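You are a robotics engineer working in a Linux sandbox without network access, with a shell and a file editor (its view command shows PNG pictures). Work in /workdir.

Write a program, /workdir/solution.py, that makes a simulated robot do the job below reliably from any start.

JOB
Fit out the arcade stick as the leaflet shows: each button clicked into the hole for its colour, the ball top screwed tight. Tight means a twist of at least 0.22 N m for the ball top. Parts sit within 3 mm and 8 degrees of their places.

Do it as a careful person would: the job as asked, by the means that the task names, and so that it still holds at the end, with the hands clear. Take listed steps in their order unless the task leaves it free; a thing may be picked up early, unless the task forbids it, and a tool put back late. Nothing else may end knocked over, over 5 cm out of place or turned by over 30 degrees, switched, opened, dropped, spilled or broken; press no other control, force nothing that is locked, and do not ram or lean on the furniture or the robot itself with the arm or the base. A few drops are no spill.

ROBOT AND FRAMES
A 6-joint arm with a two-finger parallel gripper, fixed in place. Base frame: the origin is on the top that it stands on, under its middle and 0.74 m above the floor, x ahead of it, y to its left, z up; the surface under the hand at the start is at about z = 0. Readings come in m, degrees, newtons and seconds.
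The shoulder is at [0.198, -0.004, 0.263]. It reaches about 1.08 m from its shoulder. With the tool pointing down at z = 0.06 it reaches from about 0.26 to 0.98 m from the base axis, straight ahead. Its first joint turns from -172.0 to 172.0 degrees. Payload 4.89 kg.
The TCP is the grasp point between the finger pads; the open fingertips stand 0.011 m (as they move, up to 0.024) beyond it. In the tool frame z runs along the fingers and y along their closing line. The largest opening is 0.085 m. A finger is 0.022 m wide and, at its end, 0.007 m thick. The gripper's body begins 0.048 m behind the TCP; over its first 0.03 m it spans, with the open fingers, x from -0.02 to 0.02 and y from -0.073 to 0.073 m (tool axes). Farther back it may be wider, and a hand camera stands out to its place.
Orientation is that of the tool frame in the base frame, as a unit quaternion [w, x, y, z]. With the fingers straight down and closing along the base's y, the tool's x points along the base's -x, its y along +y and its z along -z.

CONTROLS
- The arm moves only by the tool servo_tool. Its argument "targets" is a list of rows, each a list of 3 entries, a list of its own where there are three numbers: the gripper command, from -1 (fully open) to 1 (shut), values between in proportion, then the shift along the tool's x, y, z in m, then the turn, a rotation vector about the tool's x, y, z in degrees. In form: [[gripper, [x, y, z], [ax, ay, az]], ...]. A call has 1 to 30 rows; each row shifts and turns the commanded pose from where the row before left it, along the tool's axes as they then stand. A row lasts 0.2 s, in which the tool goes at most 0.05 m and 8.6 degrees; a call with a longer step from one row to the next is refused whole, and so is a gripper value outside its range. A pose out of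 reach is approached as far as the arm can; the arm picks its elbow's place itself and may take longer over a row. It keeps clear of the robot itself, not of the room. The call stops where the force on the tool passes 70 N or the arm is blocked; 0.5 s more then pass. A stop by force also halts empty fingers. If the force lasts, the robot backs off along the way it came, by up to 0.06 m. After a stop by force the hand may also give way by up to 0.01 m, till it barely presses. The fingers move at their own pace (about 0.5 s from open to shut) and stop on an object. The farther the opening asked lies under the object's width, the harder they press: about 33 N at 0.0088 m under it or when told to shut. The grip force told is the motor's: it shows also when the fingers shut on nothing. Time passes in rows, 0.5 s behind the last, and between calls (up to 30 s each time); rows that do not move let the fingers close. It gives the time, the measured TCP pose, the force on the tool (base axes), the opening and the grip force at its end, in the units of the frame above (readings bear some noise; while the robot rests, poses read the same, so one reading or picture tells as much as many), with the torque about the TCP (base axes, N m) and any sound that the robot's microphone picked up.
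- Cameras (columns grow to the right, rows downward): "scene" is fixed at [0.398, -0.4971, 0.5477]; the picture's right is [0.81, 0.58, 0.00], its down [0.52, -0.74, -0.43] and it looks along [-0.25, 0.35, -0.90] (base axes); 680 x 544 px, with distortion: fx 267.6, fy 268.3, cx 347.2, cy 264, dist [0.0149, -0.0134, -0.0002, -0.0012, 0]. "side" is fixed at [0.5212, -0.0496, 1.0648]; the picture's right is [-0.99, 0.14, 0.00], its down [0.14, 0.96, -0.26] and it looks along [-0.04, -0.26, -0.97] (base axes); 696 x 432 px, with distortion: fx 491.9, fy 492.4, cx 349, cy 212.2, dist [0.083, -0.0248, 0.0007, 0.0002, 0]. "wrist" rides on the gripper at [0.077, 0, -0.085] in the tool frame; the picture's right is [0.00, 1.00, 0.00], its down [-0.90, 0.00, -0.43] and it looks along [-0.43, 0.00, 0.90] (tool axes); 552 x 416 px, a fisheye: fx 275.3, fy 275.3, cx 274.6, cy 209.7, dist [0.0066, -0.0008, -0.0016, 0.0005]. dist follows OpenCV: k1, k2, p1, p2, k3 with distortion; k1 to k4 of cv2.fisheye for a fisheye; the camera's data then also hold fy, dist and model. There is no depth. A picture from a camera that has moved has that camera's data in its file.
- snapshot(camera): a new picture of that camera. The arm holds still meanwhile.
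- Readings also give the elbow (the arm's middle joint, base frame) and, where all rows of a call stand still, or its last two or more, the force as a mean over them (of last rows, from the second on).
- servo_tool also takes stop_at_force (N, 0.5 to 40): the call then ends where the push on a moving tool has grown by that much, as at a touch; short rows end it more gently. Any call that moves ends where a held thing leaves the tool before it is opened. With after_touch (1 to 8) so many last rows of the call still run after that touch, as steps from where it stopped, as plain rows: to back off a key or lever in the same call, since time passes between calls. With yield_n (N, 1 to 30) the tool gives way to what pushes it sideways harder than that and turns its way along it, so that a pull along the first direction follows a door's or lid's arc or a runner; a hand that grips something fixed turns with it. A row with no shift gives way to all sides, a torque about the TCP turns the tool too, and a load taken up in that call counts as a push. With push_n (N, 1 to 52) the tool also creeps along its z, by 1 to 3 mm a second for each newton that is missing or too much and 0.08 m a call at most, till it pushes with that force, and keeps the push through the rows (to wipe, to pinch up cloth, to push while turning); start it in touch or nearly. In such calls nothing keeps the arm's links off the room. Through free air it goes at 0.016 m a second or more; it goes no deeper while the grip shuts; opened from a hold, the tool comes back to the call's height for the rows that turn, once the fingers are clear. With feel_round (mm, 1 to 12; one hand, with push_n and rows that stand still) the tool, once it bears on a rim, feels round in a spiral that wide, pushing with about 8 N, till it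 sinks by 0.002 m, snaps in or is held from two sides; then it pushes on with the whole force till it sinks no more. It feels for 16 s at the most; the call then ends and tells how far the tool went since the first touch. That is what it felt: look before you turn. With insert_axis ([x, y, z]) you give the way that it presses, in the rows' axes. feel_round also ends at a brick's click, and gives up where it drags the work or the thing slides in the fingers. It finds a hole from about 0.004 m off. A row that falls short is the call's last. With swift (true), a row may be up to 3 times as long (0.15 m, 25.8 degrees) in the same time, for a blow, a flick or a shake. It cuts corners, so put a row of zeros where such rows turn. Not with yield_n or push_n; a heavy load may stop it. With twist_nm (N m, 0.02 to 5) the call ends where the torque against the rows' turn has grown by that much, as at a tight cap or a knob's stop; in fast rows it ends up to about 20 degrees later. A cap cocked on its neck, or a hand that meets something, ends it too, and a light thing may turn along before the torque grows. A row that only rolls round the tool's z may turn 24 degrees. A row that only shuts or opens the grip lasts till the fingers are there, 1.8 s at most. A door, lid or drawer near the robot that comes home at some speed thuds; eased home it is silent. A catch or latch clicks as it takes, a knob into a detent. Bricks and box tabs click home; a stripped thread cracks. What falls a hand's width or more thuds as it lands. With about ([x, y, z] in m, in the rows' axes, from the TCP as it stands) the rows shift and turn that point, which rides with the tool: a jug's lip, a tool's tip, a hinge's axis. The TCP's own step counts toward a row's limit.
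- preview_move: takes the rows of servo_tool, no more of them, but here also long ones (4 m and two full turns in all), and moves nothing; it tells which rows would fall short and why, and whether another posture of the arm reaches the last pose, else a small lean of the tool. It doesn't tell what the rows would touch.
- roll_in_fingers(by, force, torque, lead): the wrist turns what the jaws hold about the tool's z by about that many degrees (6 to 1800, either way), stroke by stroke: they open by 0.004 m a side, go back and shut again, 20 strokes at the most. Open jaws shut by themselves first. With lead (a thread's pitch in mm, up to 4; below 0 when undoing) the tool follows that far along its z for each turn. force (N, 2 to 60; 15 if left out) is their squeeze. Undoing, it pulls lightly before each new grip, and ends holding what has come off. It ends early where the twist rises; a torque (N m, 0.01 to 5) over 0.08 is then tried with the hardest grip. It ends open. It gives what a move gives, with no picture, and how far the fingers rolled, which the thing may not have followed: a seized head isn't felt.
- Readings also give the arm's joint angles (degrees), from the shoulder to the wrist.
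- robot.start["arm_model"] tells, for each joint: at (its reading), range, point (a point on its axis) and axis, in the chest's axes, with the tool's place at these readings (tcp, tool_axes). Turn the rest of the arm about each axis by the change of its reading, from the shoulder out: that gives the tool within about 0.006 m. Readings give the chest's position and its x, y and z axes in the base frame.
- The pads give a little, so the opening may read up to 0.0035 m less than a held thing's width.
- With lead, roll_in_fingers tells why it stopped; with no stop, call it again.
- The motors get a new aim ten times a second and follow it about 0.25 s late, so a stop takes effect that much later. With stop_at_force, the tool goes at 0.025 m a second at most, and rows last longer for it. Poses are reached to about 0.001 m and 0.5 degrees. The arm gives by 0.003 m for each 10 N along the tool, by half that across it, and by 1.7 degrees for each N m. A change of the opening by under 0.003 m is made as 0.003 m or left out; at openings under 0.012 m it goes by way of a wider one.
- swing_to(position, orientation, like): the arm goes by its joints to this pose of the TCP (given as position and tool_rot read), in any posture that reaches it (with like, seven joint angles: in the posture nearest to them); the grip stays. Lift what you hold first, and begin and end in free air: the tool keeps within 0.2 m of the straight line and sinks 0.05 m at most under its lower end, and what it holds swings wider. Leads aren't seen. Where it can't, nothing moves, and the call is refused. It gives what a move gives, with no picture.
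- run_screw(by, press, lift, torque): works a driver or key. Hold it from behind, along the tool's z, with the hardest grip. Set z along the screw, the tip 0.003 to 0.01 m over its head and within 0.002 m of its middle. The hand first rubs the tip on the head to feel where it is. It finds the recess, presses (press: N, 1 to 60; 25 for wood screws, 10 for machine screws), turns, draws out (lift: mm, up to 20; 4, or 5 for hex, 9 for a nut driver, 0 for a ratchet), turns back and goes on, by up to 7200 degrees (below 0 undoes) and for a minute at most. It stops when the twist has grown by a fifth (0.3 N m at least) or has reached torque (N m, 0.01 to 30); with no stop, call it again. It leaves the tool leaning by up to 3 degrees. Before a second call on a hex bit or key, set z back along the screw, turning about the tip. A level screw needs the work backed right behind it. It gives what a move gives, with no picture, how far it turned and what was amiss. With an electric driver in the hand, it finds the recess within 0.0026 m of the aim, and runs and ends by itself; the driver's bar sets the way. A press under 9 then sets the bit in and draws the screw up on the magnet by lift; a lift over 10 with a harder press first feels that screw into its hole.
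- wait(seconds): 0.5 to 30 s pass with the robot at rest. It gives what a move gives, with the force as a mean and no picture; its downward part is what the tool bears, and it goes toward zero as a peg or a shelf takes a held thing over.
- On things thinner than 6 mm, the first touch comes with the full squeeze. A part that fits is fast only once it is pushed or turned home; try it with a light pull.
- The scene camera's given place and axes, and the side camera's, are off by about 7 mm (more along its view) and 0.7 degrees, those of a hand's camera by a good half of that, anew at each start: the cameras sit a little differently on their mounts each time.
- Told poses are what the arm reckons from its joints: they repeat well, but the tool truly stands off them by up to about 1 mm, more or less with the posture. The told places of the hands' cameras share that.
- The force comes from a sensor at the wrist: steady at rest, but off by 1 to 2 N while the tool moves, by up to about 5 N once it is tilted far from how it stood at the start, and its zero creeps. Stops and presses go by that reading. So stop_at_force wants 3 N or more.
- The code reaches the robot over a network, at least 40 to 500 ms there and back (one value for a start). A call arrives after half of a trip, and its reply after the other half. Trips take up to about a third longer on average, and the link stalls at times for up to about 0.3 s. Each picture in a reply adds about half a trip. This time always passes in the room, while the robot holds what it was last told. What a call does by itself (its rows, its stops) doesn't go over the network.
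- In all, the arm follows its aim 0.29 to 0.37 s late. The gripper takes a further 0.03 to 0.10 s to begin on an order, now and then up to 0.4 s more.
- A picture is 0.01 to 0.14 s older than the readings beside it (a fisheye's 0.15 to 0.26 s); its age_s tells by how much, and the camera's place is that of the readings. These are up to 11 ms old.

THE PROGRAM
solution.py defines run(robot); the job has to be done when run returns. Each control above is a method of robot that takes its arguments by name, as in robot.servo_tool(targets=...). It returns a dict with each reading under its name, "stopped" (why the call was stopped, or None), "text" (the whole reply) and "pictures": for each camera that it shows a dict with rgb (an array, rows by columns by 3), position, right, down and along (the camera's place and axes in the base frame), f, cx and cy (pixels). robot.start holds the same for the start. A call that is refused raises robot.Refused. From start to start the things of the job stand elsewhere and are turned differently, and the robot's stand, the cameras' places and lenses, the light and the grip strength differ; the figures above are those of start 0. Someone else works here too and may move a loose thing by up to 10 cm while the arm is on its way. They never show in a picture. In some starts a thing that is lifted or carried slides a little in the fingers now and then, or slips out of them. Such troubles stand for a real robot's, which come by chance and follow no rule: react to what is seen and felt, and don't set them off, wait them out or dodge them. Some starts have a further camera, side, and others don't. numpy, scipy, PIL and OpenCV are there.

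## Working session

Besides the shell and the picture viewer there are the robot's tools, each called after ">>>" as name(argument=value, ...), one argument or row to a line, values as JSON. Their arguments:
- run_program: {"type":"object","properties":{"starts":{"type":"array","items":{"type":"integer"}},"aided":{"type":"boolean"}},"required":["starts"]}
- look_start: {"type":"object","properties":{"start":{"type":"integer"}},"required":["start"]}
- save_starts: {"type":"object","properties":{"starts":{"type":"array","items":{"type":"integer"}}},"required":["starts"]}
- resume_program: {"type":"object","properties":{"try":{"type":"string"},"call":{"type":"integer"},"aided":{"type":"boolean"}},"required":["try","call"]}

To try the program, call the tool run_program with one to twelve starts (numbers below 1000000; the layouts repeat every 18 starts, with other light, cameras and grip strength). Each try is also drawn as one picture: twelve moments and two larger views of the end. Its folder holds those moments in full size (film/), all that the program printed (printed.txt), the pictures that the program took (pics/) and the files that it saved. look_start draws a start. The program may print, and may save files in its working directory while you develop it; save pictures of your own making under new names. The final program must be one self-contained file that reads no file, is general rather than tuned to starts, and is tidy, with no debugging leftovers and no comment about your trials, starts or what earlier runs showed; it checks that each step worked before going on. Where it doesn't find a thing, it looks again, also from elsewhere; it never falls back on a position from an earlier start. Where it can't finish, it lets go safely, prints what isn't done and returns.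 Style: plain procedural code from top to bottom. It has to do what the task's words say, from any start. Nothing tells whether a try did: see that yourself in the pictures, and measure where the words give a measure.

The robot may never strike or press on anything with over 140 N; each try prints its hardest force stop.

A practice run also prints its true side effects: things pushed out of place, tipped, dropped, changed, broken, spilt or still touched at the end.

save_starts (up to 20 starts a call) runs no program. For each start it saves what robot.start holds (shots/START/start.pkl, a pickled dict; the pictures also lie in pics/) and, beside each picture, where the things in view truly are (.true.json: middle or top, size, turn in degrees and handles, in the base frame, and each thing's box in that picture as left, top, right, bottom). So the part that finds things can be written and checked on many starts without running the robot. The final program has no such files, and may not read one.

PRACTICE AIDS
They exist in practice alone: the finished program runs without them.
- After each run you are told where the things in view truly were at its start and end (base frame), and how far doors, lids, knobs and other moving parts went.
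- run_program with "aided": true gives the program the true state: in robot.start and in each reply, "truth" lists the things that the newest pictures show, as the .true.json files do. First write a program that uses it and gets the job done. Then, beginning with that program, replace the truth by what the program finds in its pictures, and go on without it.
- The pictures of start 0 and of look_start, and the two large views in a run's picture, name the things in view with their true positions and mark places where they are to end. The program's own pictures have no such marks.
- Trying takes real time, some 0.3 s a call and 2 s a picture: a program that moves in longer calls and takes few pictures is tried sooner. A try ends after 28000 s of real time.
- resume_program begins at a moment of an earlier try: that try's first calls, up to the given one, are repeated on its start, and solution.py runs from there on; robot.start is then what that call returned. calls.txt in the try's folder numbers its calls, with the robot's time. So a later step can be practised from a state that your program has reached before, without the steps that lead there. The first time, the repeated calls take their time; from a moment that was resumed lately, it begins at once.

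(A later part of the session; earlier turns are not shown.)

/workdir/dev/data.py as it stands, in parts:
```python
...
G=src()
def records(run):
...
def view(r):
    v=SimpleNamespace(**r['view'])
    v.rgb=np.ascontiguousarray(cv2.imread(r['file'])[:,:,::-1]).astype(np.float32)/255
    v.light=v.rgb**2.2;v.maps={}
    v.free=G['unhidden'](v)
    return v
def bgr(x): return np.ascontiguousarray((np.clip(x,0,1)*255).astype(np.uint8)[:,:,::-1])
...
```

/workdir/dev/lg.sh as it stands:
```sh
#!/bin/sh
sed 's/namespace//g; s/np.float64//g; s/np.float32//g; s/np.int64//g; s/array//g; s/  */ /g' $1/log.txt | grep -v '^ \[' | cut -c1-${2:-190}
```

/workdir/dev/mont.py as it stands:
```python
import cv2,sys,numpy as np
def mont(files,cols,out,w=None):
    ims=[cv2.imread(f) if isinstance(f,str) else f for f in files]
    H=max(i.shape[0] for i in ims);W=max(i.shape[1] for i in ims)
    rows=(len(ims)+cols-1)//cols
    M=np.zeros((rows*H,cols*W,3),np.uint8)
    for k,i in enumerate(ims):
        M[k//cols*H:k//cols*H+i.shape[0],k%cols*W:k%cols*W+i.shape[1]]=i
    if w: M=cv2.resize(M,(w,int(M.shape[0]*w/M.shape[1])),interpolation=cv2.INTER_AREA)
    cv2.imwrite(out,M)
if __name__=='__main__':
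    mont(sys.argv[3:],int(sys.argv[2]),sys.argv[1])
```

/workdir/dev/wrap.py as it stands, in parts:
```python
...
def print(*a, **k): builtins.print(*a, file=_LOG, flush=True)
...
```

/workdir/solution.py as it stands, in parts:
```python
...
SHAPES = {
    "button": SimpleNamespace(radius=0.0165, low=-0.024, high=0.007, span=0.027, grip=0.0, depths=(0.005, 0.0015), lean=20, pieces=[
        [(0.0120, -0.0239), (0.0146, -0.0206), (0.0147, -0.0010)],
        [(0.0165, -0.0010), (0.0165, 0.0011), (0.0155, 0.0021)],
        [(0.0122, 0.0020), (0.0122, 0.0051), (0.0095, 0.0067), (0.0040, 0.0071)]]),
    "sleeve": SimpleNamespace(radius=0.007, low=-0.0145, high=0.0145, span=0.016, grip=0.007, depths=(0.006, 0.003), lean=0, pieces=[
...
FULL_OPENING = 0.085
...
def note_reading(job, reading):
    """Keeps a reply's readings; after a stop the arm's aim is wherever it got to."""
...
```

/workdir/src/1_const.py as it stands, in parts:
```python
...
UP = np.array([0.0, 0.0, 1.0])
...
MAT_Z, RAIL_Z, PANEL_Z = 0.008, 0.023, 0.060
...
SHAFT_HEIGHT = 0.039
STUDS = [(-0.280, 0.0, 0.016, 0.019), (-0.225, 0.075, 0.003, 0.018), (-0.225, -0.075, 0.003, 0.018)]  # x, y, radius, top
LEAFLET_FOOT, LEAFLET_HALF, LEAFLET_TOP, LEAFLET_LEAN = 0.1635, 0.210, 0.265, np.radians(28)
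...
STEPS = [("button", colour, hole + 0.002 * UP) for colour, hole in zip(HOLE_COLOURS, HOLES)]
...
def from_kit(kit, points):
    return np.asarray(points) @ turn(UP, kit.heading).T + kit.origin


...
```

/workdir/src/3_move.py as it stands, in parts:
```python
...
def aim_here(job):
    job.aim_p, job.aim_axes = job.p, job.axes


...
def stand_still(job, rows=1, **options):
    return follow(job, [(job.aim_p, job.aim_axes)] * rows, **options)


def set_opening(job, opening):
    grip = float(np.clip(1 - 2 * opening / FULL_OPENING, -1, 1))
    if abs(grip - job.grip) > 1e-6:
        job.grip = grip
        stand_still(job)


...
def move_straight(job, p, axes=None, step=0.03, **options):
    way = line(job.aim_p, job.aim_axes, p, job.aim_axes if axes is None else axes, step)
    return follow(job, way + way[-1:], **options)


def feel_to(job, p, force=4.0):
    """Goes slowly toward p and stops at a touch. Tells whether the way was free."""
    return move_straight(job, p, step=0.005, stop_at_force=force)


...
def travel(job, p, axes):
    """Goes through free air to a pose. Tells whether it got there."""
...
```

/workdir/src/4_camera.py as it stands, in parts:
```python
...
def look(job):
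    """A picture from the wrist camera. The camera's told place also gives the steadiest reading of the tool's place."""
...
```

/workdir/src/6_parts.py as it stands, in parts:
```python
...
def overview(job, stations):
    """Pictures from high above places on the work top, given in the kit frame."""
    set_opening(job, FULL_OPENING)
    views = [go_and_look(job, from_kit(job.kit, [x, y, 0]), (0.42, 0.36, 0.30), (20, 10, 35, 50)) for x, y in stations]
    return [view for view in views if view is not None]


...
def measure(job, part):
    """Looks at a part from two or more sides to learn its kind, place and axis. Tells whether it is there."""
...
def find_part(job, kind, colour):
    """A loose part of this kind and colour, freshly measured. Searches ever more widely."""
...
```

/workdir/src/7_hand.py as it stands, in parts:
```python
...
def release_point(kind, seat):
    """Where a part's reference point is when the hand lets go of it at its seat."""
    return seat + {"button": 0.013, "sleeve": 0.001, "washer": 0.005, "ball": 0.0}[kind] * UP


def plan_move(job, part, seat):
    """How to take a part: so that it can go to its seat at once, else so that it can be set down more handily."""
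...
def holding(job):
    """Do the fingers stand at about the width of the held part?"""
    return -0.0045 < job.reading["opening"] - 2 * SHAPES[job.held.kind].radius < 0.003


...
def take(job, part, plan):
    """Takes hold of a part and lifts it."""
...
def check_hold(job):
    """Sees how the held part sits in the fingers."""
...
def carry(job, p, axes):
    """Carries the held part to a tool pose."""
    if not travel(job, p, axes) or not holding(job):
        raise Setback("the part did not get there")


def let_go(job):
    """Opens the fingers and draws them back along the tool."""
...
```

View /tmp/m.png

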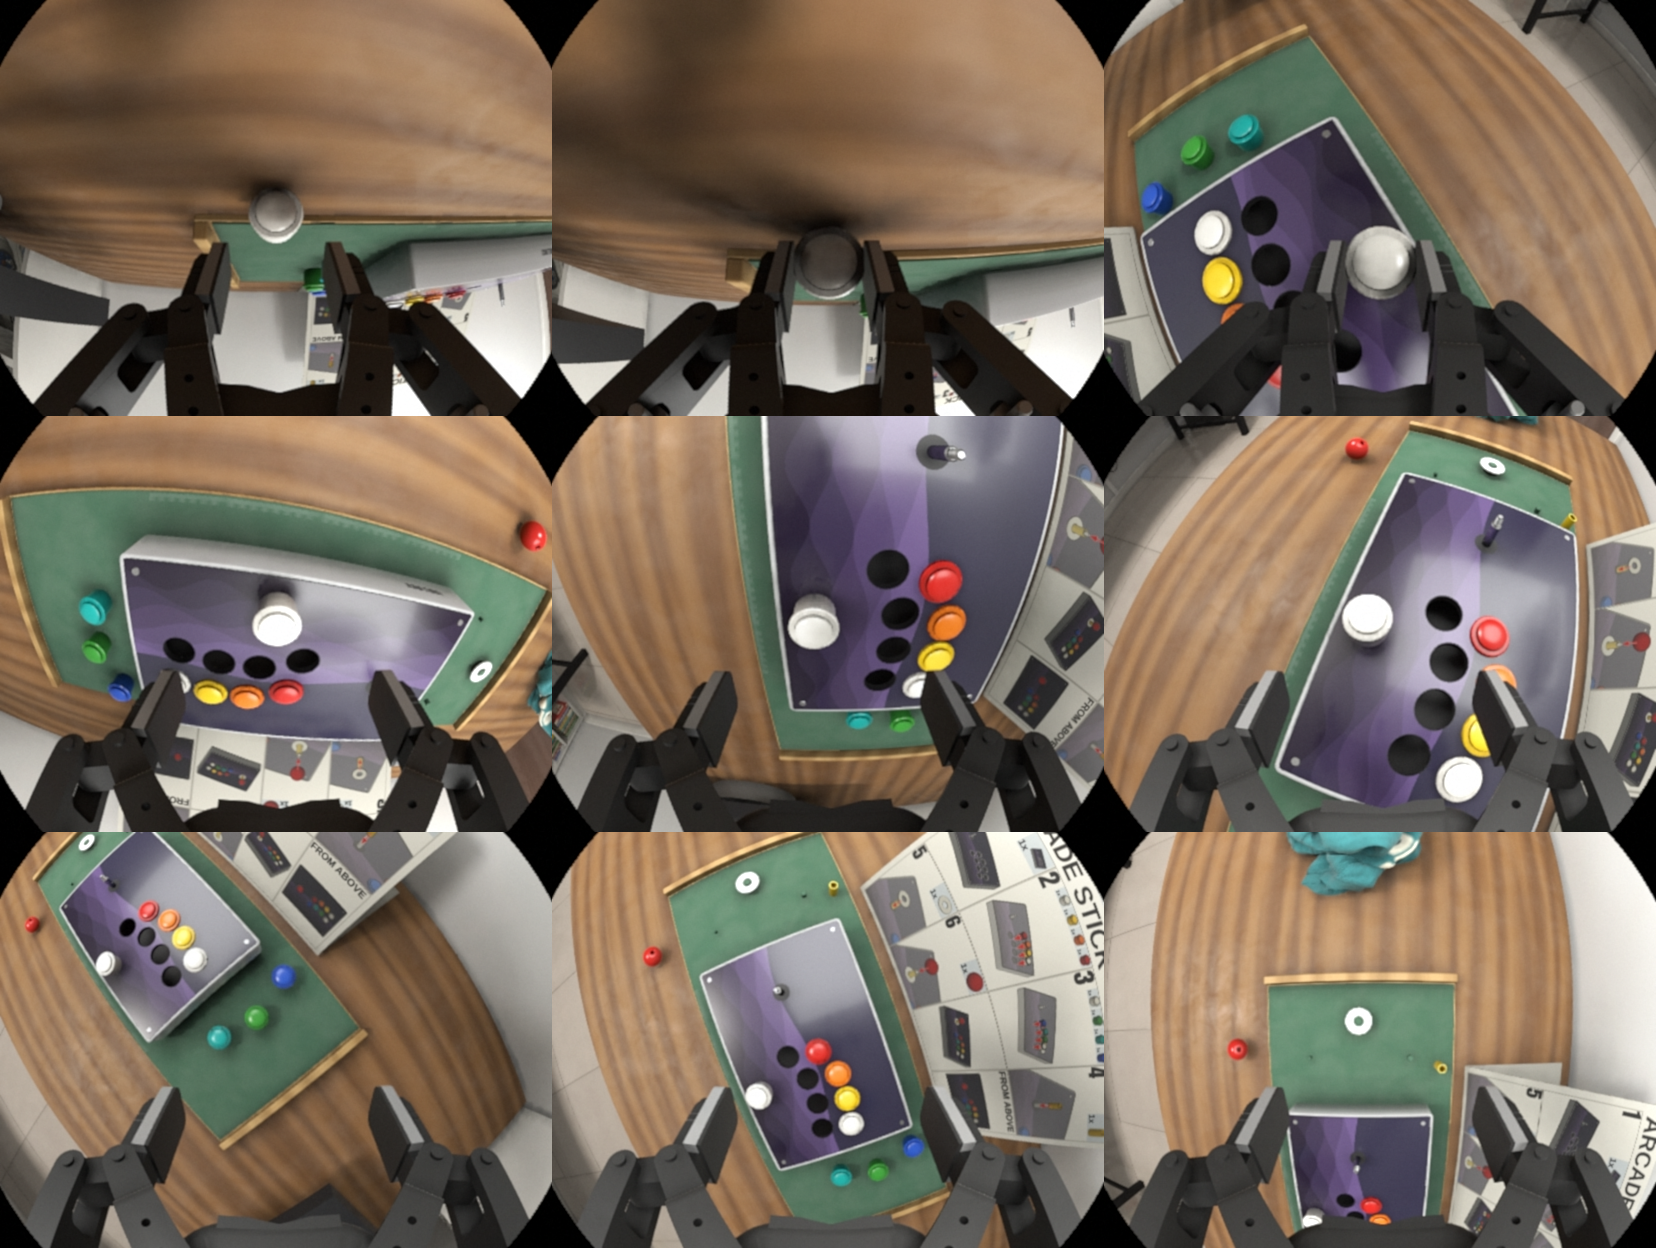

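```bash
cd /workdir && head -c 900 runs/011_start47/log.txt; echo; grep -n "stop_at_force" runs/011_start47/moves.txt | tail -8 | cut -c1-230; cat > /tmp/a.py <<'E'
from data import *
R=records('/workdir/runs/011_start47')
sel=[r for r in R if 284<r['t']<330][:6]
for r in sel: print(r['t'],r['tag'])
print(sel[0]['leaflet'],sel[0]['kit'])
for t in sel[0]['truth']: print({k:v for k,v in t.items() if k!='box'})
ims=[cv2.imread(r['file']) for r in sel]
while len(ims)<6: ims.append(ims[0]*0)
cv2.imwrite('/tmp/m.png',np.vstack([np.hstack(ims[i:i+3]) for i in (0,3)]))
E
dev/py /tmp/a.py
```

```text
namespace(origin=array([ 0.5832, -0.152 , -0.0001]), heading=np.float64(315.0959023957807)) namespace(eye=array([ 0.0769,  0.    , -0.0847]), gaze=array([-0.4302, -0.0001,  0.9028]), offset=array([-0.    , -0.0009,  0.0001]), shift=array([ 0.0003, -0.0022,  0.0061]), spin=array([-0.0002, -0.0003, -0.0025])) namespace(origin=array([-0.02 ,  0.166,  0.   ]), heading=np.float64(0.0), half=0.21) namespace(kind='button', colour='white', p=array([ 0.7757, -0.302 ,  0.0259]), axis=array([0., 0., 1.]), score=np.float64(0.9939811917991062), measured=False, fitted=False) namespace(kind='button', colour='red', p=array([ 0.6232, -0.447 ,  0.0179]), axis=array([0., 0., 1.]), score=np.float64(0.9771745233274727), measured=False, fitted=False) namespace(kind='button', colour='orange', p=array([ 0.7157, -0.4745,  0.0259]), axis=array([0., 0., 1.]), score=np.float64(0.9684588592340653), measured=False, f
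118:162 servo_tool 8 {'stop_at_force': 4.0} t 280.9 [0.5974, -0.1444, 0.0939] F [0.5, 0.4, 0.6] T [-0.08, 0.06, -0.01] op 0.0 19.5 stopped in row 7: the force on the tool changed by as much as was asked; the commanded pos {}
119:163 servo_tool 7 {'stop_at_force': 20} t 282.6 [0.5973, -0.1441, 0.0928] F [0.0, 0.6, 0.8] T [-0.08, 0.03, 0.01] op 0.0 20.0 stopped in row 5: the force on the tool changed by as much as was asked; the commanded pos {'heard': 
128:175 servo_tool 10 {'stop_at_force': 4.0} t 311.5 [0.8832, -0.1961, 0.0529] F [-0.1, 1.7, -0.7] T [-0.2, -0.02, 0.01] op 0.0443 0.0 stopped in row 8: the force on the tool changed by as much as was asked; the commanded pos {}
139:189 servo_tool 10 {'stop_at_force': 4.0} t 342.6 [0.8831, -0.1955, 0.0485] F [0.7, 1.0, -1.5] T [-0.1, 0.1, 0.02] op 0.044 0.1 stopped in row 8: the force on the tool changed by as much as was asked; the commanded pos {}
150:203 servo_tool 10 {'stop_at_force': 4.0} t 374.7 [0.8834, -0.1949, 0.0453] F [0.1, 0.0, -2.3] T [0.07, 0.02, 0.03] op 0.0443 0.0 stopped in row 9: the force on the tool changed by as much as was asked; the commanded pos {}
161:217 servo_tool 10 {'stop_at_force': 4.0} t 406.7 [0.8829, -0.1948, 0.0422] F [0.5, 0.5, -0.6] T [-0.16, 0.11, 0.07] op 0.044 0.2 stopped in row 10: the force on the tool changed by as much as was asked; the commanded po {}
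172:231 servo_tool 10 {'stop_at_force': 4.0} t 437.8 [0.8831, -0.1941, 0.0431] F [1.4, 1.0, -0.7] T [-0.11, 0.19, 0.07] op 0.044 0.1 stopped in row 9: the force on the tool changed by as much as was asked; the commanded pos {}
183:245 servo_tool 10 {'stop_at_force': 4.0} t 468.7 [0.8825, -0.1949, 0.0409] F [1.3, 0.1, -0.2] T [-0.03, 0.18, 0.09] op 0.0443 0.4 stopped in row 10: the force on the tool changed by as much as was asked; the commanded po {}
289.5 do_step/find_part/measure/go_and_look
294.0 do_step/find_part/measure/go_and_look
306.7 run/run/do_step/take
321.5 do_step/find_part/measure/go_and_look
328.1 do_step/find_part/measure/go_and_look
namespace(origin=array([-0.02 ,  0.166,  0.   ]), heading=np.float64(0.0), half=0.21) namespace(origin=array([ 0.5832, -0.152 , -0.0001]), heading=np.float64(315.0959023957807))
{'name': 'shaft sleeve', 'centre': [0.551, 0.066, 0.023], 'size': [0.014, 0.014, 0.029], 'yaw': -67.0, 'tilt': 0, 'foot_top_z': [0.008, 0.037]}
{'name': 'dust washer', 'centre': [0.385, 0.046, 0.02], 'size': [0.038, 0.036, 0.002], 'yaw': -45.0, 'tilt': 0, 'foot_top_z': [0.019, 0.021]}
{'name': 'red arcade button', 'centre': [0.598, -0.144, 0.054], 'size': [0.033, 0.033, 0.031], 'yaw': 71.0, 'tilt': 0, 'foot_top_z': [0.038, 0.069]}
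{'name': 'orange arcade button', 'centre': [0.633, -0.16, 0.054], 'size': [0.033, 0.033, 0.031], 'yaw': -30.0, 'tilt': 0, 'foot_top_z': [0.038, 0.069]}
{'name': 'yellow arcade button', 'centre': [0.659, -0.185, 0.054], 'size': [0.033, 0.033, 0.031], 'yaw': 172.0, 'tilt': 0, 'foot_top_z': [0.038, 0.069]}
{'name': 'white arcade button', 'centre': [0.876, -0.195, 0.016], 'size': [0.033, 0.033, 0.031], 'yaw': 165.0, 'tilt': 84, 'foot_top_z': [-0.005, 0.037]}
{'name': 'blue arcade button', 'centre': [0.782, -0.216, 0.023], 'size': [0.033, 0.033, 0.031], 'yaw': -40.0, 'tilt': 0, 'foot_top_z': [0.008, 0.039]}
{'name': 'teal arcade button', 'centre': [0.822, -0.447, 0.015], 'size': [0.033, 0.033, 0.031], 'yaw': 132.0, 'tilt': 0, 'foot_top_z': [0.0, 0.031]}
{'name': 'green arcade button', 'centre': [0.922, -0.24, 0.016], 'size': [0.033, 0.033, 0.031], 'yaw': -50.0, 'tilt': 84, 'foot_top_z': [-0.005, 0.037]}
{'name': 'white arcade button', 'centre': [0.68, -0.216, 0.054], 'size': [0.033, 0.033, 0.031], 'yaw': 146.0, 'tilt': 0, 'foot_top_z': [0.038, 0.069]}
{'name': 'ball top', 'centre': [0.457, 0.085, 0.024], 'size': [0.035, 0.035, 0.032], 'yaw': 85.0, 'tilt': 0, 'foot_top_z': [0.008, 0.04]}
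{'name': 'leaflet', 'centre': [0.767, 0.032, 0.133], 'size': [0.42, 0.193, 0.265], 'yaw': -45.0, 'tilt': 0, 'foot_top_z': [0.0, 0.265]}
{'name': 'arcade stick case', 'centre': [0.583, -0.152, 0.054], 'size': [0.308, 0.208, 0.091], 'yaw': -45.0, 'tilt': 0, 'foot_top_z': [0.008, 0.099]}
{'name': 'green project board', 'centre': [0.583, -0.152, 0.012], 'size': [0.7, 0.29, 0.023], 'yaw': -45.0, 'tilt': 0, 'foot_top_z': [0.0, 0.023]}
```

View /tmp/m.png

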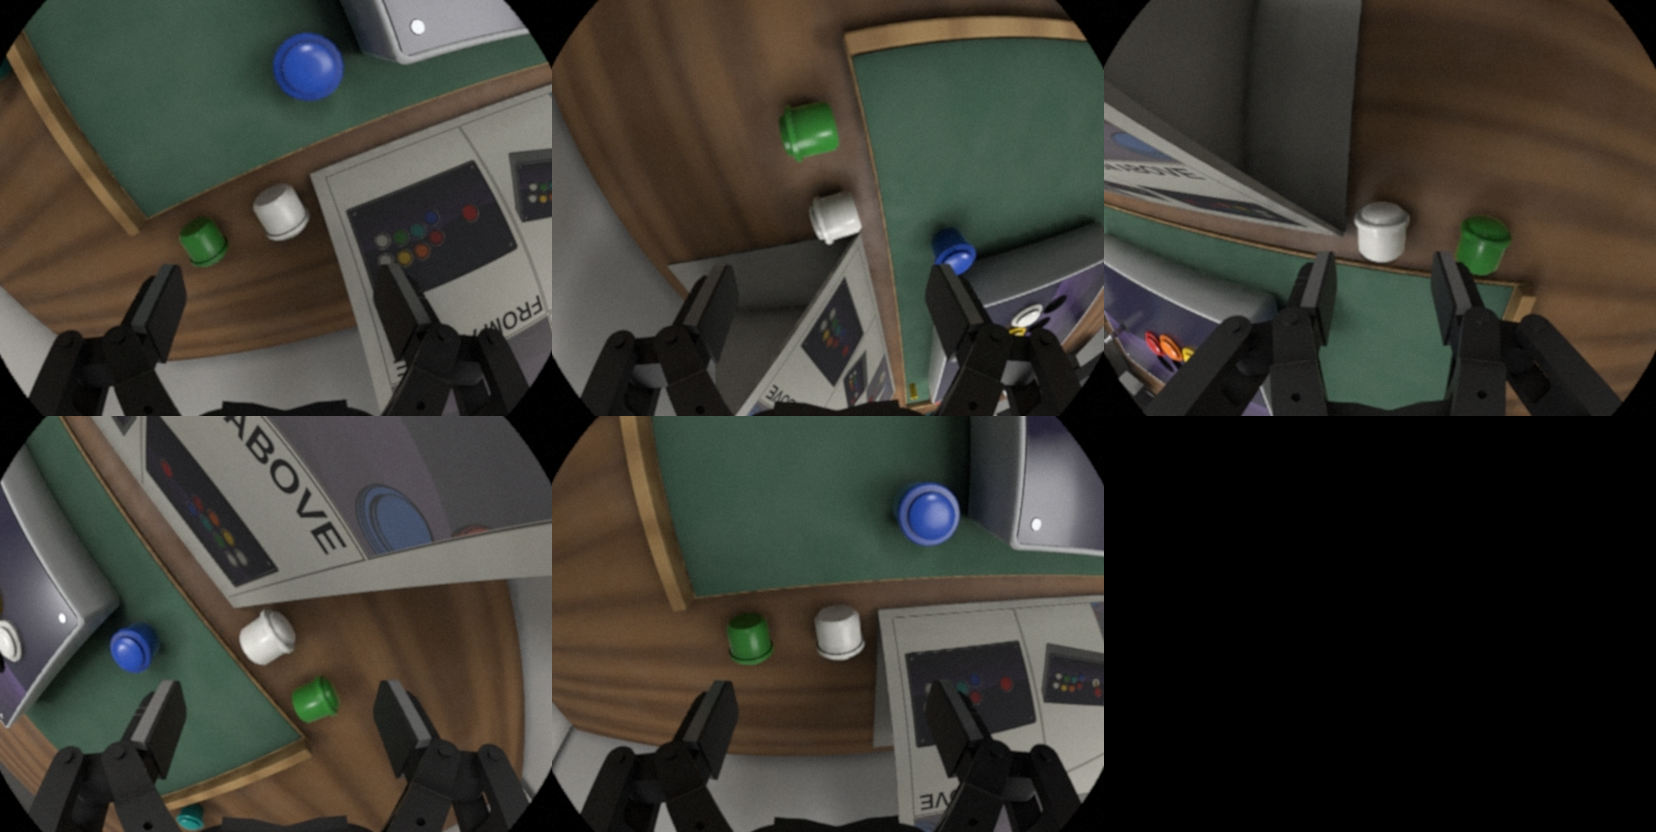

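```bash
cd /workdir && dev/lg.sh runs/011_start36 240 | sed -n '/== sleeve/,$p' | head -32; cat > /tmp/a.py <<'E'
from data import *
R=records('/workdir/runs/011_start36')
k=R[-1]['kit']
ped=G['from_kit'](k,[-0.28,0,0.019])
ims=[]
for r in R:
    if r['t']<480: continue
    v=view(r);d=np.linalg.norm(v.p-ped);u=G['project'](v,ped)
    if d<0.25 and 60<u[0]<490 and 60<u[1]<350:
        w=[t for t in r['truth'] if 'washer' in t['name']]
        c=cv2.resize(cv2.getRectSubPix(bgr(v.rgb),(120,120),(float(u[0]),float(u[1]))),None,fx=2.3,fy=2.3,interpolation=cv2.INTER_CUBIC)
        cv2.putText(c,f"{r['t']} {w[0]['tilt'] if w else ''} {w[0]['centre'][2] if w else ''}",(3,14),0,0.5,(0,255,255));ims.append(c)
import mont;mont.mont(ims[:24],6,'/tmp/m.png')
E
dev/py /tmp/a.py
```

```text
== sleeve brass 491.8
measure brass 2 ((kind='sleeve', colour='brass', p=([ 0.7841, -0.3492, 0.0224]), axis=([-0., 0., 1.]), score=(1.0099465504212892), least=(0.9305515823233106)), ([1.01, 0.44, 0.43, 0.38, 0.3 , 0.17, 0.12]))
plan sleeve brass (cost=(0.30151839463584396), hold=(0, 0.006, 0), p=([ 0.7841, -0.3492, 0.0477]), axes=([[ 0.9397, -0.342 , 0. ],
before grasp [-0.0002 0.0001 0. ] 1.060267083971709
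in hand sleeve [ 0. 0. -0.] [ 0. -0. 0.] 0.17
in hand sleeve [-0.6098 0.0085 -0.3127] [ 0.0097 -0. 0.0001] 0.38
line up [0.021 0.1003 0.0631] 0.16211828326828379
lowered [0.261 0.2053 0.2489] None [-1.9, -2.6, 2.6]
seat sleeve brass [ 0.0484 0.2537 -0.0035] 0.9851542590242679

== washer white 531.2
measure white 2 ((kind='washer', colour='white', p=([ 0.86 , -0.3044, 0.0206]), axis=([0., 0., 1.]), score=(0.9407848108795911), least=(0.8505235992724738)), ([0.94, 0.43, 0.43, 0.39, 0.38, 0.38, 0.36, 0.31, 0.3 , 0.29, 0.28, 0.18]))
plan washer white (cost=(51.33294813898343), hold=(0, 0.0003, 0), p=([ 0.86 , -0.3044, 0.042 ]), axes=([[-0.9397, 0.342 , -0. ],
before grasp [-0. -0.0001 0. ] 0.972028730664601
SETBACK white washer: the grip is not on the part None

== washer white 552.6
measure white 2 ((kind='washer', colour='white', p=([ 0.8602, -0.3039, 0.0204]), axis=([-0., 0., 1.]), score=(0.9288503360087055), least=(0.8610540160889713)), ([0.93, 0.49, 0.46, 0.41, 0.38, 0.38, 0.37, 0.36, 0.35, 0.25, 0.15]))
plan washer white (cost=(52.60213232690506), hold=(0, 0.0003, 0), p=([ 0.8602, -0.3039, 0.0418]), axes=([[-0.1736, 0.9848, 0. ],
before grasp [-0.0002 -0.0002 0.0001] 0.8241037409754551
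SETBACK white washer: the grip is not on the part None

== washer white 575.7
measure white 2 ((kind='washer', colour='white', p=([ 0.8561, -0.3049, 0.0226]), axis=([-0.2747, -0.005 , 0.9615]), score=(0.8555542711631903), least=(0.8134578904492339)), ([0.86, 0.47, 0.41, 0.41, 0.36, 0.31, 0.29, 0.29, 0.26, 0.26, 0.26,
plan washer white (cost=(48.687173271648504), hold=(0, 0.0003, 0), p=([ 0.8502, -0.305 , 0.0432]), axes=([[ 0.9614, 0.018 , 0.2747],
before grasp [-0.0003 0.0002 -0. ] 0.9286303267263388
SETBACK white washer: the grip is not on the part None

== washer white 601.6
measure white 2 ((kind='washer', colour='white', p=([ 0.8584, -0.3138, 0.0203]), axis=([-0.0114, -0.5633, 0.8262]), score=(0.756048936590644), least=(0.7334114983118176)), ([0.76, 0.28, 0.24, 0.24, 0.22, 0.22, 0.21, 0.2 , 0.18, 0.16, 0.16, 
plan washer white (cost=(72.39029096711864), hold=((-10), 0.0003, 0), p=([ 0.8583, -0.3224, 0.0398]), axes=([[ 0.0184, 0.9998, 0.0083],
before grasp [ 0. -0.0003 -0. ] 0.9308429122096978
```

View /tmp/m.png

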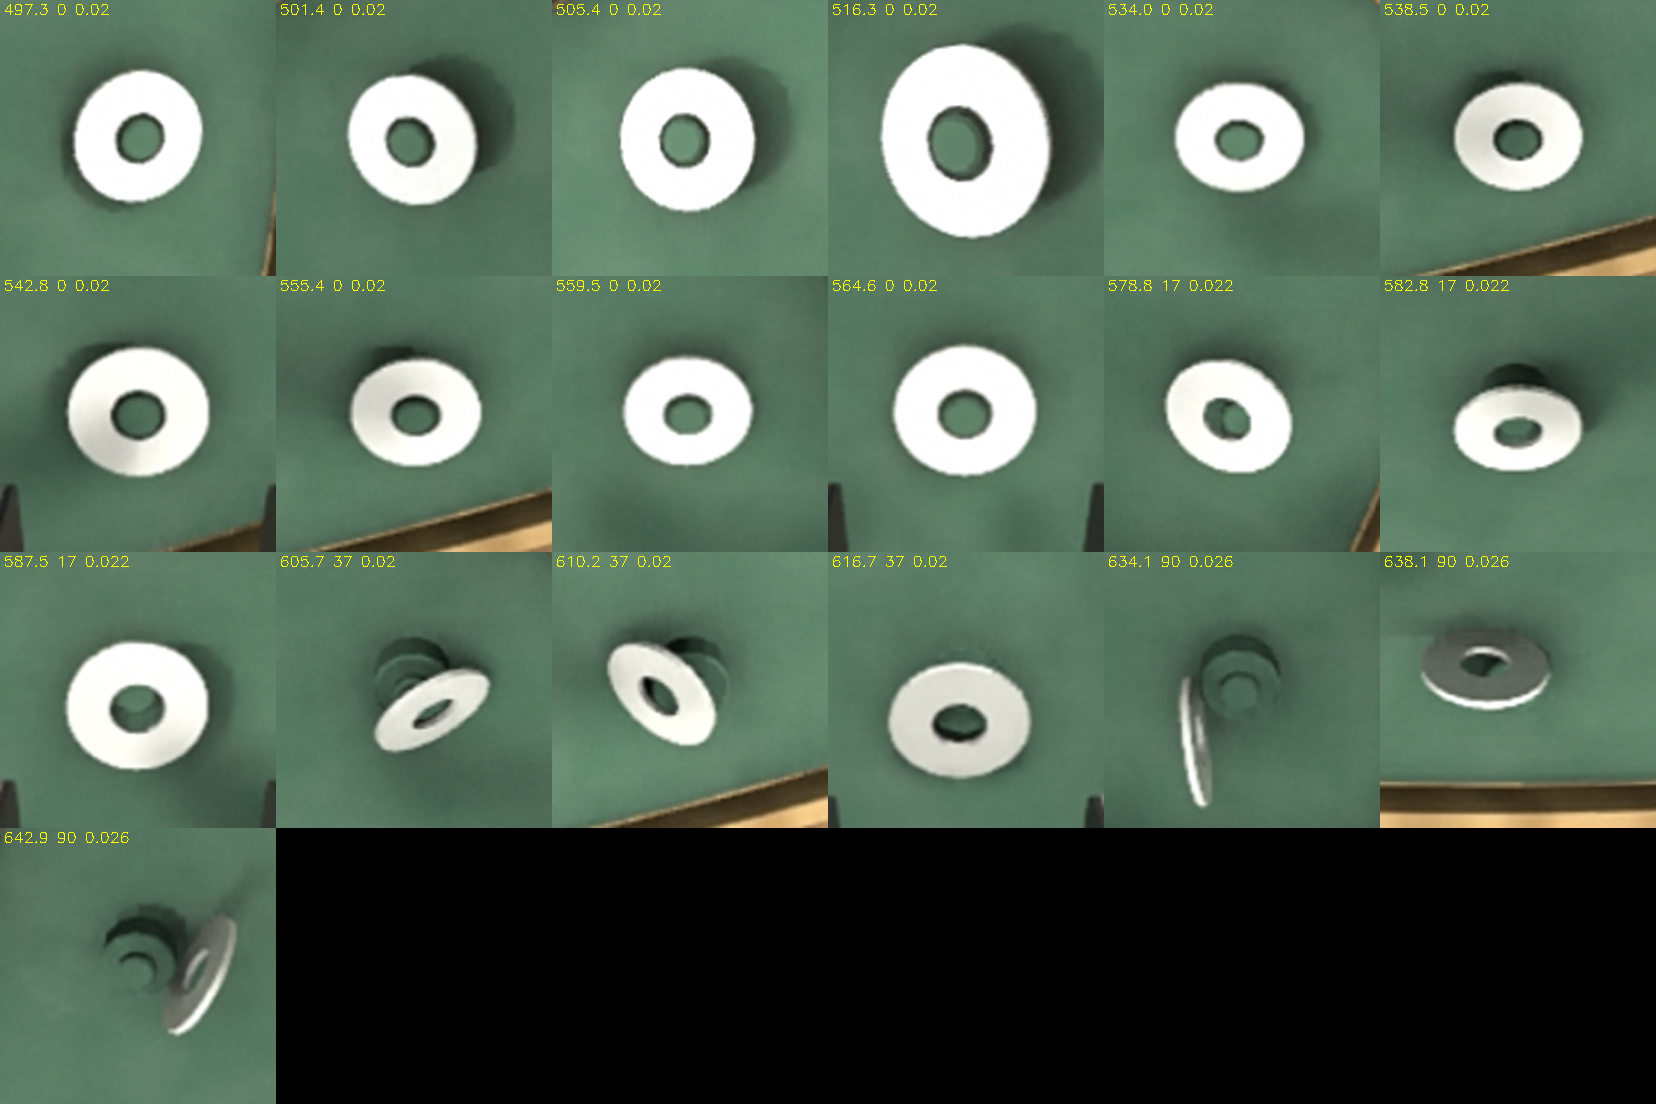

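```bash
cd /workdir && awk '{for(i=1;i<=NF;i++) if($i=="t" && $(i+1)>540 && $(i+1)<630) print}' runs/011_start36/moves.txt | cut -c1-200 | sed 's/servo_tool//' | head -50; sed -n '/^def hand_balls/,/^def box/p' src/2_arm.py | head -3; ls runs | head -30 | tr '\n' ' '
```

```text
363  1 {} t 541.1 [0.8437, -0.2955, 0.1106] F [-0.5, 0.6, 1.3] T [-0.08, -0.05, -0.03] op 0.049 0.0 None {}
364  5 {} t 542.8 [0.8593, -0.3042, 0.0918] F [-0.9, -0.3, 0.5] T [0.05, -0.15, -0.01] op 0.049 0.2 None {}
366  5 {} t 544.6 [0.8604, -0.3042, 0.0757] F [-0.6, -0.1, 1.5] T [0.02, -0.09, 0.0] op 0.049 0.1 None {}
367  10 {'stop_at_force': 4.0} t 547.3 [0.8602, -0.3044, 0.0421] F [-0.7, -0.5, 1.5] T [0.06, -0.12, 0.02] op 0.049 0.1 None {}
368  1 {} t 548.4 [0.8603, -0.3044, 0.0441] F [-1.1, -0.7, 4.5] T [0.06, -0.07, 0.0] op 0.0285 0.2 None {}
369  2 {} t 549.6 [0.8603, -0.3044, 0.0442] F [-1.1, -0.7, 4.6] T [0.03, -0.08, 0.0] op 0.0285 0.8 None {}
370  1 {} t 550.7 [0.8604, -0.3045, 0.0419] F [-0.9, 0.0, 1.8] T [0.01, -0.15, 0.0] op 0.0452 0.1 None {}
371  6 {} t 552.6 [0.8605, -0.3043, 0.0825] F [-0.6, -0.3, 1.4] T [0.02, -0.09, 0.0] op 0.0452 0.1 None {}
372  1 {} t 553.7 [0.8605, -0.3043, 0.0825] F [-0.7, -0.5, 1.3] T [0.06, -0.1, -0.01] op 0.0851 0.1 None {}
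373  5 {} t 555.4 [0.8403, -0.2982, 0.1051] F [-0.4, -0.2, 0.8] T [0.02, -0.06, 0.0] op 0.0851 0.1 None {}
375  16 {} t 559.5 [0.8662, -0.2868, 0.1096] F [-0.6, 0.2, 0.5] T [-0.04, -0.12, -0.01] op 0.0851 0.1 None {}
377  1 {} t 562.1 [0.8662, -0.2868, 0.1097] F [-1.0, 0.2, 0.6] T [-0.03, -0.17, 0.0] op 0.049 0.0 None {}
378  9 {} t 564.6 [0.8595, -0.3038, 0.0916] F [-0.4, 0.5, 1.6] T [-0.06, -0.08, 0.01] op 0.049 0.1 None {}
380  5 {} t 566.4 [0.8601, -0.3045, 0.0762] F [-0.6, -0.4, 1.1] T [0.07, -0.1, 0.0] op 0.049 0.0 None {}
381  10 {'stop_at_force': 4.0} t 569.1 [0.8603, -0.3043, 0.0419] F [-0.8, -0.7, 1.4] T [0.1, -0.13, 0.01] op 0.049 0.0 None {}
382  3 {} t 570.5 [0.8602, -0.3043, 0.0419] F [-0.8, -0.4, 1.4] T [0.07, -0.14, 0.01] op 0.049 0.0 None {}
383  1 {} t 571.6 [0.8601, -0.3043, 0.0419] F [-1.2, -0.4, 1.7] T [0.05, -0.2, -0.01] op 0.0285 0.1 None {}
384  2 {} t 572.7 [0.8601, -0.3043, 0.0419] F [-1.3, -0.2, 1.5] T [0.02, -0.21, -0.01] op 0.0285 0.2 None {}
385  1 {} t 573.8 [0.8602, -0.3043, 0.0419] F [-1.1, -0.2, 1.7] T [0.03, -0.18, 0.0] op 0.0452 0.0 None {}
386  6 {} t 575.7 [0.8603, -0.3042, 0.0823] F [-0.4, -0.5, 1.1] T [0.08, -0.07, -0.02] op 0.0452 0.2 None {}
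387  1 {} t 577.0 [0.8602, -0.3042, 0.0823] F [-0.5, -0.4, 0.9] T [0.05, -0.08, -0.02] op 0.0851 0.1 None {}
388  5 {} t 578.8 [0.8561, -0.2843, 0.1051] F [-0.5, 0.1, 0.9] T [-0.01, -0.1, -0.02] op 0.0851 0.1 None {}
390  16 {} t 582.8 [0.8751, -0.3019, 0.1111] F [-1.1, -0.1, 0.7] T [0.04, -0.22, 0.01] op 0.0851 0.0 None {}
392  1 {} t 585.4 [0.8751, -0.3019, 0.1111] F [-1.2, -0.2, 1.0] T [0.04, -0.22, 0.01] op 0.049 0.0 None {}
393  7 {} t 587.5 [0.8361, -0.3054, 0.0907] F [-0.5, -0.2, 2.0] T [0.03, 0.01, -0.01] op 0.049 0.0 None {}
395  5 {} t 589.3 [0.8412, -0.3055, 0.0766] F [-0.8, 0.3, 1.3] T [-0.04, -0.07, -0.02] op 0.049 0.1 None {}
396  10 {'stop_at_force': 4.0} t 592.0 [0.8497, -0.3049, 0.0436] F [-0.3, -0.1, 1.5] T [0.02, -0.01, -0.01] op 0.049 0.1 None {}
397  3 {} t 593.4 [0.8496, -0.3051, 0.0436] F [-0.5, 0.3, 1.4] T [-0.05, -0.04, -0.02] op 0.049 0.1 None {}
398  3 {} t 594.7 [0.8506, -0.304, 0.0433] F [-0.9, 0.0, 1.7] T [0.0, -0.06, -0.03] op 0.049 0.0 None {}
399  3 {} t 596.0 [0.8496, -0.3052, 0.0426] F [-0.8, -0.8, 1.2] T [0.11, -0.07, 0.0] op 0.049 0.1 None {}
400  1 {} t 597.1 [0.8496, -0.305, 0.0426] F [-0.2, -0.6, 1.5] T [0.07, 0.01, 0.0] op 0.0285 0.0 None {}
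401  2 {} t 598.2 [0.8496, -0.3051, 0.0427] F [-0.3, -0.5, 1.4] T [0.05, 0.0, 0.0] op 0.0285 0.0 None {}
402  1 {} t 599.7 [0.8496, -0.3051, 0.0426] F [-0.1, -0.9, 1.5] T [0.08, 0.02, 0.02] op 0.0452 0.0 None {}
403  6 {} t 601.6 [0.8388, -0.3053, 0.0812] F [0.0, 0.4, 1.2] T [-0.08, 0.02, -0.05] op 0.0452 0.0 None {}
404  1 {} t 603.0 [0.8388, -0.3052, 0.0812] F [-0.1, 0.6, 1.2] T [-0.08, 0.01, -0.04] op 0.0851 0.0 None {}
405  10 {} t 605.7 [0.8711, -0.2917, 0.1071] F [-1.2, 0.2, 1.5] T [0.0, -0.23, 0.0] op 0.0851 0.1 None {}
407  18 {} t 610.2 [0.8418, -0.3033, 0.1102] F [-0.6, 0.1, 0.8] T [-0.01, -0.07, -0.01] op 0.0851 0.1 None {}
409  1 {} t 613.3 [0.8417, -0.3032, 0.11] F [-1.0, 0.0, 0.9] T [0.0, -0.12, -0.01] op 0.049 0.0 None {}
410  13 {} t 616.7 [0.858, -0.3432, 0.0855] F [0.0, -1.7, 1.8] T [0.13, -0.03, 0.0] op 0.049 0.0 None {}
412  5 {} t 618.5 [0.8582, -0.3361, 0.0715] F [-1.3, -1.4, 1.7] T [0.09, -0.22, -0.07] op 0.049 0.1 None {}
413  10 {'stop_at_force': 4.0} t 621.3 [0.8583, -0.3224, 0.0408] F [-0.2, -1.1, 1.4] T [0.06, -0.09, 0.0] op 0.049 0.1 None {}
414  3 {} t 622.6 [0.8582, -0.3224, 0.0398] F [-0.7, -1.3, 2.4] T [0.02, -0.14, -0.04] op 0.049 0.1 None {}
415  3 {} t 623.9 [0.8584, -0.3235, 0.0394] F [-0.1, -1.2, 1.3] T [0.08, -0.07, -0.01] op 0.049 0.0 None {}
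416  3 {} t 625.2 [0.8583, -0.3225, 0.0395] F [-0.6, -1.1, 0.9] T [0.1, -0.13, -0.03] op 0.049 0.1 None {}
417  1 {} t 626.3 [0.8583, -0.3225, 0.0395] F [-0.7, -0.8, 1.2] T [0.04, -0.15, -0.04] op 0.0285 0.1 None {}
418  2 {} t 627.4 [0.8583, -0.3225, 0.0395] F [-0.7, -0.9, 1.2] T [0.05, -0.14, -0.05] op 0.0285 0.0 None {}
419  1 {} t 628.7 [0.8583, -0.3225, 0.0394] F [-0.7, -1.1, 1.2] T [0.09, -0.14, -0.05] op 0.0452 0.1 None {}
def hand_balls(opening):
    """The hand as balls (x, y, z, radius) in the tool frame; the bulkier members include a margin."""
    tip, half = tip_reach(opening), opening / 2
002_start6 003_start0 004_start0 005_start0 006_start0 007_start6 008_start0 009_start10 010_start19 010_start20 010_start21 010_start22 010_start24 010_start25 010_start26 010_start29 010_start30 010_start31 010_start33 010_start34 011_start36 011_start42 011_start47 
```

```bash
cd /workdir && cat > dev/resume.py <<'E'
"""usage: resume.py RUN_DIR [RECORD_INDEX SNIPPET.py]; lists records or builds solution.py that starts with the job state of that record"""
from data import *
import base64
run=sys.argv[1];R=records(run)
if len(sys.argv)==2:
    for i,r in enumerate(R): print(i,'call',r['call'],r['t'],r['tag'],r['held'] and r['held'].kind+r['held'].colour,sum(p.fitted for p in r['parts']))
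    sys.exit()
r=R[int(sys.argv[2])]
st={k:r[k] for k in ('kit','mount','leaflet','parts','held','aim_p','aim_axes')}
code=''.join(open(f).read() for f in sorted(glob.glob('/workdir/src/*.py')))
code+=f'''
import pickle,base64
def resumed(robot):
    job=SimpleNamespace(robot=robot,heard="",ball_in_doubt=False,**pickle.loads(base64.b64decode({base64.b64encode(pickle.dumps(st))!r})))
    note_reading(job,robot.start)
    job.grip=1-2*job.reading["opening"]/FULL_OPENING
    if job.held is not None:
        job.held=min(job.parts,key=lambda q:np.linalg.norm(q.p-job.held.p))
        job.grip=1-2*(2*SHAPES[job.held.kind].radius-0.010)/FULL_OPENING
    return job
'''+open(sys.argv[3]).read()+open('/workdir/dev/wrap.py').read()
open('/workdir/solution.py','w').write(code)
print('resume at call',r['call']-1,'of',run)
E
dev/py dev/resume.py runs/011_start36 | sed -n '80,110p'; sed -n '356,362p' runs/011_start36/calls.txt | cut -c1-150
```

```text
79 call 306 453.1 run/do_step/take/check_hold buttonblue 7
80 call 311 461.1 do_step/fit_button/lower_onto/check_hold buttonblue 7
81 call 313 462.9 do_step/fit_button/lower_onto/line_up buttonblue 7
82 call 315 464.7 do_step/fit_button/lower_onto/line_up buttonblue 7
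83 call 317 466.5 do_step/fit_button/lower_onto/line_up buttonblue 7
84 call 325 483.4 run/do_step/fit_button/check_seat None 7
85 call 334 497.3 do_step/find_part/measure/go_and_look None 8
86 call 336 501.4 do_step/find_part/measure/go_and_look None 8
87 call 339 505.4 run/run/do_step/take None 8
88 call 347 516.3 run/do_step/take/check_hold sleevebrass 8
89 call 350 520.7 do_step/fit_over_shaft/lower_onto/check_hold sleevebrass 8
90 call 352 522.5 do_step/fit_over_shaft/lower_onto/line_up sleevebrass 8
91 call 358 531.2 run/do_step/fit_over_shaft/check_seat None 8
92 call 360 534.0 do_step/find_part/measure/go_and_look None 9
93 call 362 538.5 do_step/find_part/measure/go_and_look None 9
94 call 365 542.8 run/run/do_step/take None 9
95 call 374 555.4 do_step/find_part/measure/go_and_look None 9
96 call 376 559.5 do_step/find_part/measure/go_and_look None 9
97 call 379 564.6 run/run/do_step/take None 9
98 call 389 578.8 do_step/find_part/measure/go_and_look None 9
99 call 391 582.8 do_step/find_part/measure/go_and_look None 9
100 call 394 587.5 run/run/do_step/take None 9
101 call 406 605.7 do_step/find_part/measure/go_and_look None 9
102 call 408 610.2 do_step/find_part/measure/go_and_look None 9
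103 call 411 616.7 run/run/do_step/take None 9
104 call 423 634.1 do_step/find_part/measure/go_and_look None 9
105 call 425 638.1 do_step/find_part/measure/go_and_look None 9
106 call 427 642.9 do_step/find_part/measure/go_and_look None 9
107 call 429 648.1 do_step/find_part/overview/go_and_look None 9
108 call 431 651.1 do_step/find_part/overview/go_and_look None 9
109 call 433 654.0 do_step/find_part/overview/go_and_look None 9
356 529.9 s servo_tool
357 531.2 s servo_tool
358 531.2 s snapshot
359 534.0 s servo_tool
360 534.1 s snapshot
361 538.5 s servo_tool
362 538.6 s snapshot
```

```bash
cd /workdir && sed -i 's/(-0.280, 0.0, 0.016, 0.019)/(-0.280, 0.0, 0.012, 0.019)/' src/1_const.py && sed -i 's/"washer": 0.005, "ball"/"washer": 0.008, "ball"/' src/7_hand.py && cat > /tmp/snip.py <<'E'
def tr(job,n='washer'):
    look(job); return [ (t['centre'],t['tilt']) for t in job.robot.truth if n in t['name']]
def run(robot):
    job=resumed(robot)
    part=find_part(job,"washer","white")
    seat=from_kit(job.kit,STEPS[9][2])
    plan=plan_move(job,part,seat)
    take(job,part,plan)
    print(tr(job), job.p, job.reading['opening'])
    for spot,z,press in (((-0.22,0.0),MAT_Z,3),((-0.22,-0.2),0,3),((-0.10,-0.06),PANEL_Z,3),((-0.22,0.0),MAT_Z,0)):
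        place=from_kit(job.kit,[*spot,z])
        axes=plan.axes
        carry(job,place+0.06*UP,axes)
        check_hold(job); aim_here(job)
        move_straight(job,place+0.035*UP)
        feel_to(job,place+0.018*UP,3.0)
        print('down',job.p-place,job.stopped)
        let_go(job)
        print(tr(job))
        print(measure(job,part),part.p-place)
        set_opening(job,0.045)
        p=np.array([*part.p[:2],place[2]])
        travel(job,p+0.06*UP,axes); look(job); aim_here(job)
        move_straight(job,p+0.035*UP)
        feel_to(job,p+0.015*UP,3.0)
        print('touch',job.p-p,job.stopped,job.reading['force'])
        if press: move_straight(job,job.aim_p-0.001*UP)
        print('pressed',job.p-p,job.reading['force'])
        set_opening(job,0.028); stand_still(job,2)
        print('closed',job.p-p,job.reading['force'],job.reading['opening'],job.reading['grip_force'])
        job.held=part; part.offset=np.array([0,0,0.021]); part.held_axis=-UP
        move_straight(job,job.aim_p+0.05*UP,step=0.015)
        print('lifted',job.reading['opening'],job.reading['grip_force'],tr(job),job.p)
        if not holding(job): return
        check_hold(job)
E
dev/py dev/resume.py runs/011_start36 92 /tmp/snip.py
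```

```text
resume at call 359 of runs/011_start36
```

>>> resume_program(
  try="011_start36",
  call=359,
  aided=true,
)

```text
start 36: the program ran to its end; ended at 603 s after 47 calls; force stops 0; side effects: none; picture: runs/012_start36/film.png
truly, at the start (base frame, m): shaft sleeve middle [0.784, -0.35, 0.023], turned -80.0 degrees; dust washer middle [0.86, -0.305, 0.02], turned -180.0 degrees; red arcade button middle [0.367, -0.263, 0.023], turned 165.0 degrees; orange arcade button middle [0.188, -0.276, 0.015], turned 91.0 degrees; yellow arcade button middle [0.189, -0.344, 0.015], turned -66.0 degrees; white arcade button middle [0.258, -0.422, 0.023], turned -165.0 degrees; blue arcade button middle [0.362, -0.324, 0.023], turned -87.0 degrees; teal arcade button middle [0.258, -0.174, 0.023], turned -69.0 degrees; green arcade button middle [0.309, -0.397, 0.023], turned 82.0 degrees; white arcade button middle [0.347, -0.169, 0.023], turned 85.0 degrees; ball top middle [0.78, -0.179, 0.024], turned -178.0 degrees; leaflet middle [0.58, -0.565, 0.133], turned 180.0 degrees
truly, at the end (base frame, m): shaft sleeve middle [0.665, -0.303, 0.075], turned -82.0 degrees; dust washer middle [0.801, -0.304, 0.009], turned -179.0 degrees; red arcade button middle [0.576, -0.321, 0.054], turned -114.0 degrees; orange arcade button middle [0.54, -0.335, 0.054], turned 126.0 degrees; yellow arcade button middle [0.503, -0.335, 0.054], turned -95.0 degrees; white arcade button middle [0.467, -0.328, 0.054], turned -141.0 degrees; blue arcade button middle [0.583, -0.281, 0.054], turned -49.0 degrees; teal arcade button middle [0.547, -0.295, 0.054], turned 80.0 degrees; green arcade button middle [0.51, -0.295, 0.054], turned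 153.0 degrees; white arcade button middle [0.474, -0.288, 0.054], turned 85.0 degrees; ball top middle [0.78, -0.179, 0.024], turned -178.0 degrees; arcade stick case middle [0.58, -0.305, 0.054], turned -180.0 degrees; green project board middle [0.58, -0.305, 0.012], turned -180.0 degrees; leaflet middle [0.58, -0.565, 0.133], turned 180.0 degrees; teal t-shirt middle [1.173, -0.308, 0.044], its own corners (two of the hem, then the upper outer ends) [[1.267, -0.3, 0.004], [1.163, -0.327, 0.002], [1.254, -0.179, 0.012], [1.242, -0.367, 0.001]], the middle of its top edge [1.063, -0.276, 0.004], 12% lying open
```

```bash
cd /workdir && dev/lg.sh runs/012_start36 200; tail -8 runs/012_start36/moves.txt | cut -c1-220
```

```text
measure white 2 ((kind='washer', colour='white', p=([ 0.8598, -0.3044, 0.0204]), axis=([0., 0., 1.]), score=(0.9553144760135858), least=(0.8614578309321729)), ([0.96, 0.42, 0.41, 0.38, 0.38, 0.37, 0.3
plan washer white (cost=(13.047641084439906), hold=(0, 0.004, 0), p=([ 0.8598, -0.3044, 0.038 ]), axes=([[-0.866, 0.5 , -0. ],
before grasp [ 0.0004 -0.0001 0. ] 0.9276839432920415
in hand washer [ 1.8676 0.1618 -3.7582] [-0.021 0.0062 0.0002] 0.86
[([0.86, -0.305, 0.071], 2)] [ 0.8599 -0.3047 0.0878] 0.0369
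in hand washer [ 1.2735 0.1445 -2.5339] [0.0127 0.0093 0.0002] 0.72
down [-0.0002 0. 0.0227] stopped in row 7: the force on the tool changed by as much as was asked; the commanded pose now lies on the row's line, as far along as the tool got
[([0.801, -0.304, 0.009], 0)]
measure white 4 ((kind='washer', colour='white', p=([ 0.8031, -0.3034, 0.0138]), axis=([-0., -0., 1.]), score=(0.4290546228408523), least=(0.1358119686477111)), ([0.43, 0.23, 0.21, 0.2 , 0.18, 0.16, 0
False [-0.0077 0.0075 0.018 ]
touch [-0.0001 -0.0007 0.0215] stopped in row 7: the force on the tool changed by as much as was asked; the commanded pose now lies on the row's line, as far along as the tool got [-1.0, 0.0, 1.8]
pressed [-0.0001 -0.0007 0.0213] [-0.8, -0.3, 3.5]
closed [ 0. -0.0008 0.0248] [-1.3, 0.6, 10.1] 0.0281 0.3
lifted 0.0281 0.1 [([0.801, -0.304, 0.009], 0)] [ 0.792 -0.2982 0.0777]
real time 60 cpu 3
38 servo_tool 1 {} t 588.0 [0.8126, -0.2964, 0.1102] F [-1.2, -0.8, 1.0] T [0.1, -0.22, -0.01] op 0.0452 0.2 None {}
39 servo_tool 22 {} t 593.2 [0.7933, -0.2968, 0.0672] F [-0.2, 0.8, 1.7] T [-0.11, -0.04, -0.01] op 0.0452 0.0 None {}
41 servo_tool 5 {} t 595.0 [0.7925, -0.2975, 0.0431] F [-0.7, -0.1, 1.1] T [0.02, -0.11, -0.01] op 0.0452 0.0 None {}
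42 servo_tool 8 {'stop_at_force': 3.0} t 596.9 [0.7926, -0.2979, 0.0293] F [-1.0, 0.0, 1.8] T [0.02, -0.1, 0.0] op 0.0452 0.0 stopped in row 7: the force on the tool changed by as much as was asked; the commanded pos {}
43 servo_tool 5 {} t 598.6 [0.7926, -0.2979, 0.0291] F [-0.8, -0.3, 3.5] T [0.06, -0.09, -0.01] op 0.0452 0.4 None {}
44 servo_tool 1 {} t 599.9 [0.7927, -0.298, 0.0326] F [-1.1, 0.6, 9.9] T [0.0, -0.19, 0.01] op 0.0281 0.4 None {}
45 servo_tool 2 {} t 601.0 [0.7927, -0.298, 0.0326] F [-1.3, 0.6, 10.1] T [-0.01, -0.22, 0.01] op 0.0281 0.3 None {}
46 servo_tool 7 {} t 603.1 [0.792, -0.2978, 0.0779] F [-1.3, -0.1, 0.6] T [-0.01, -0.2, -0.01] op 0.0281 0.1 None {}
```

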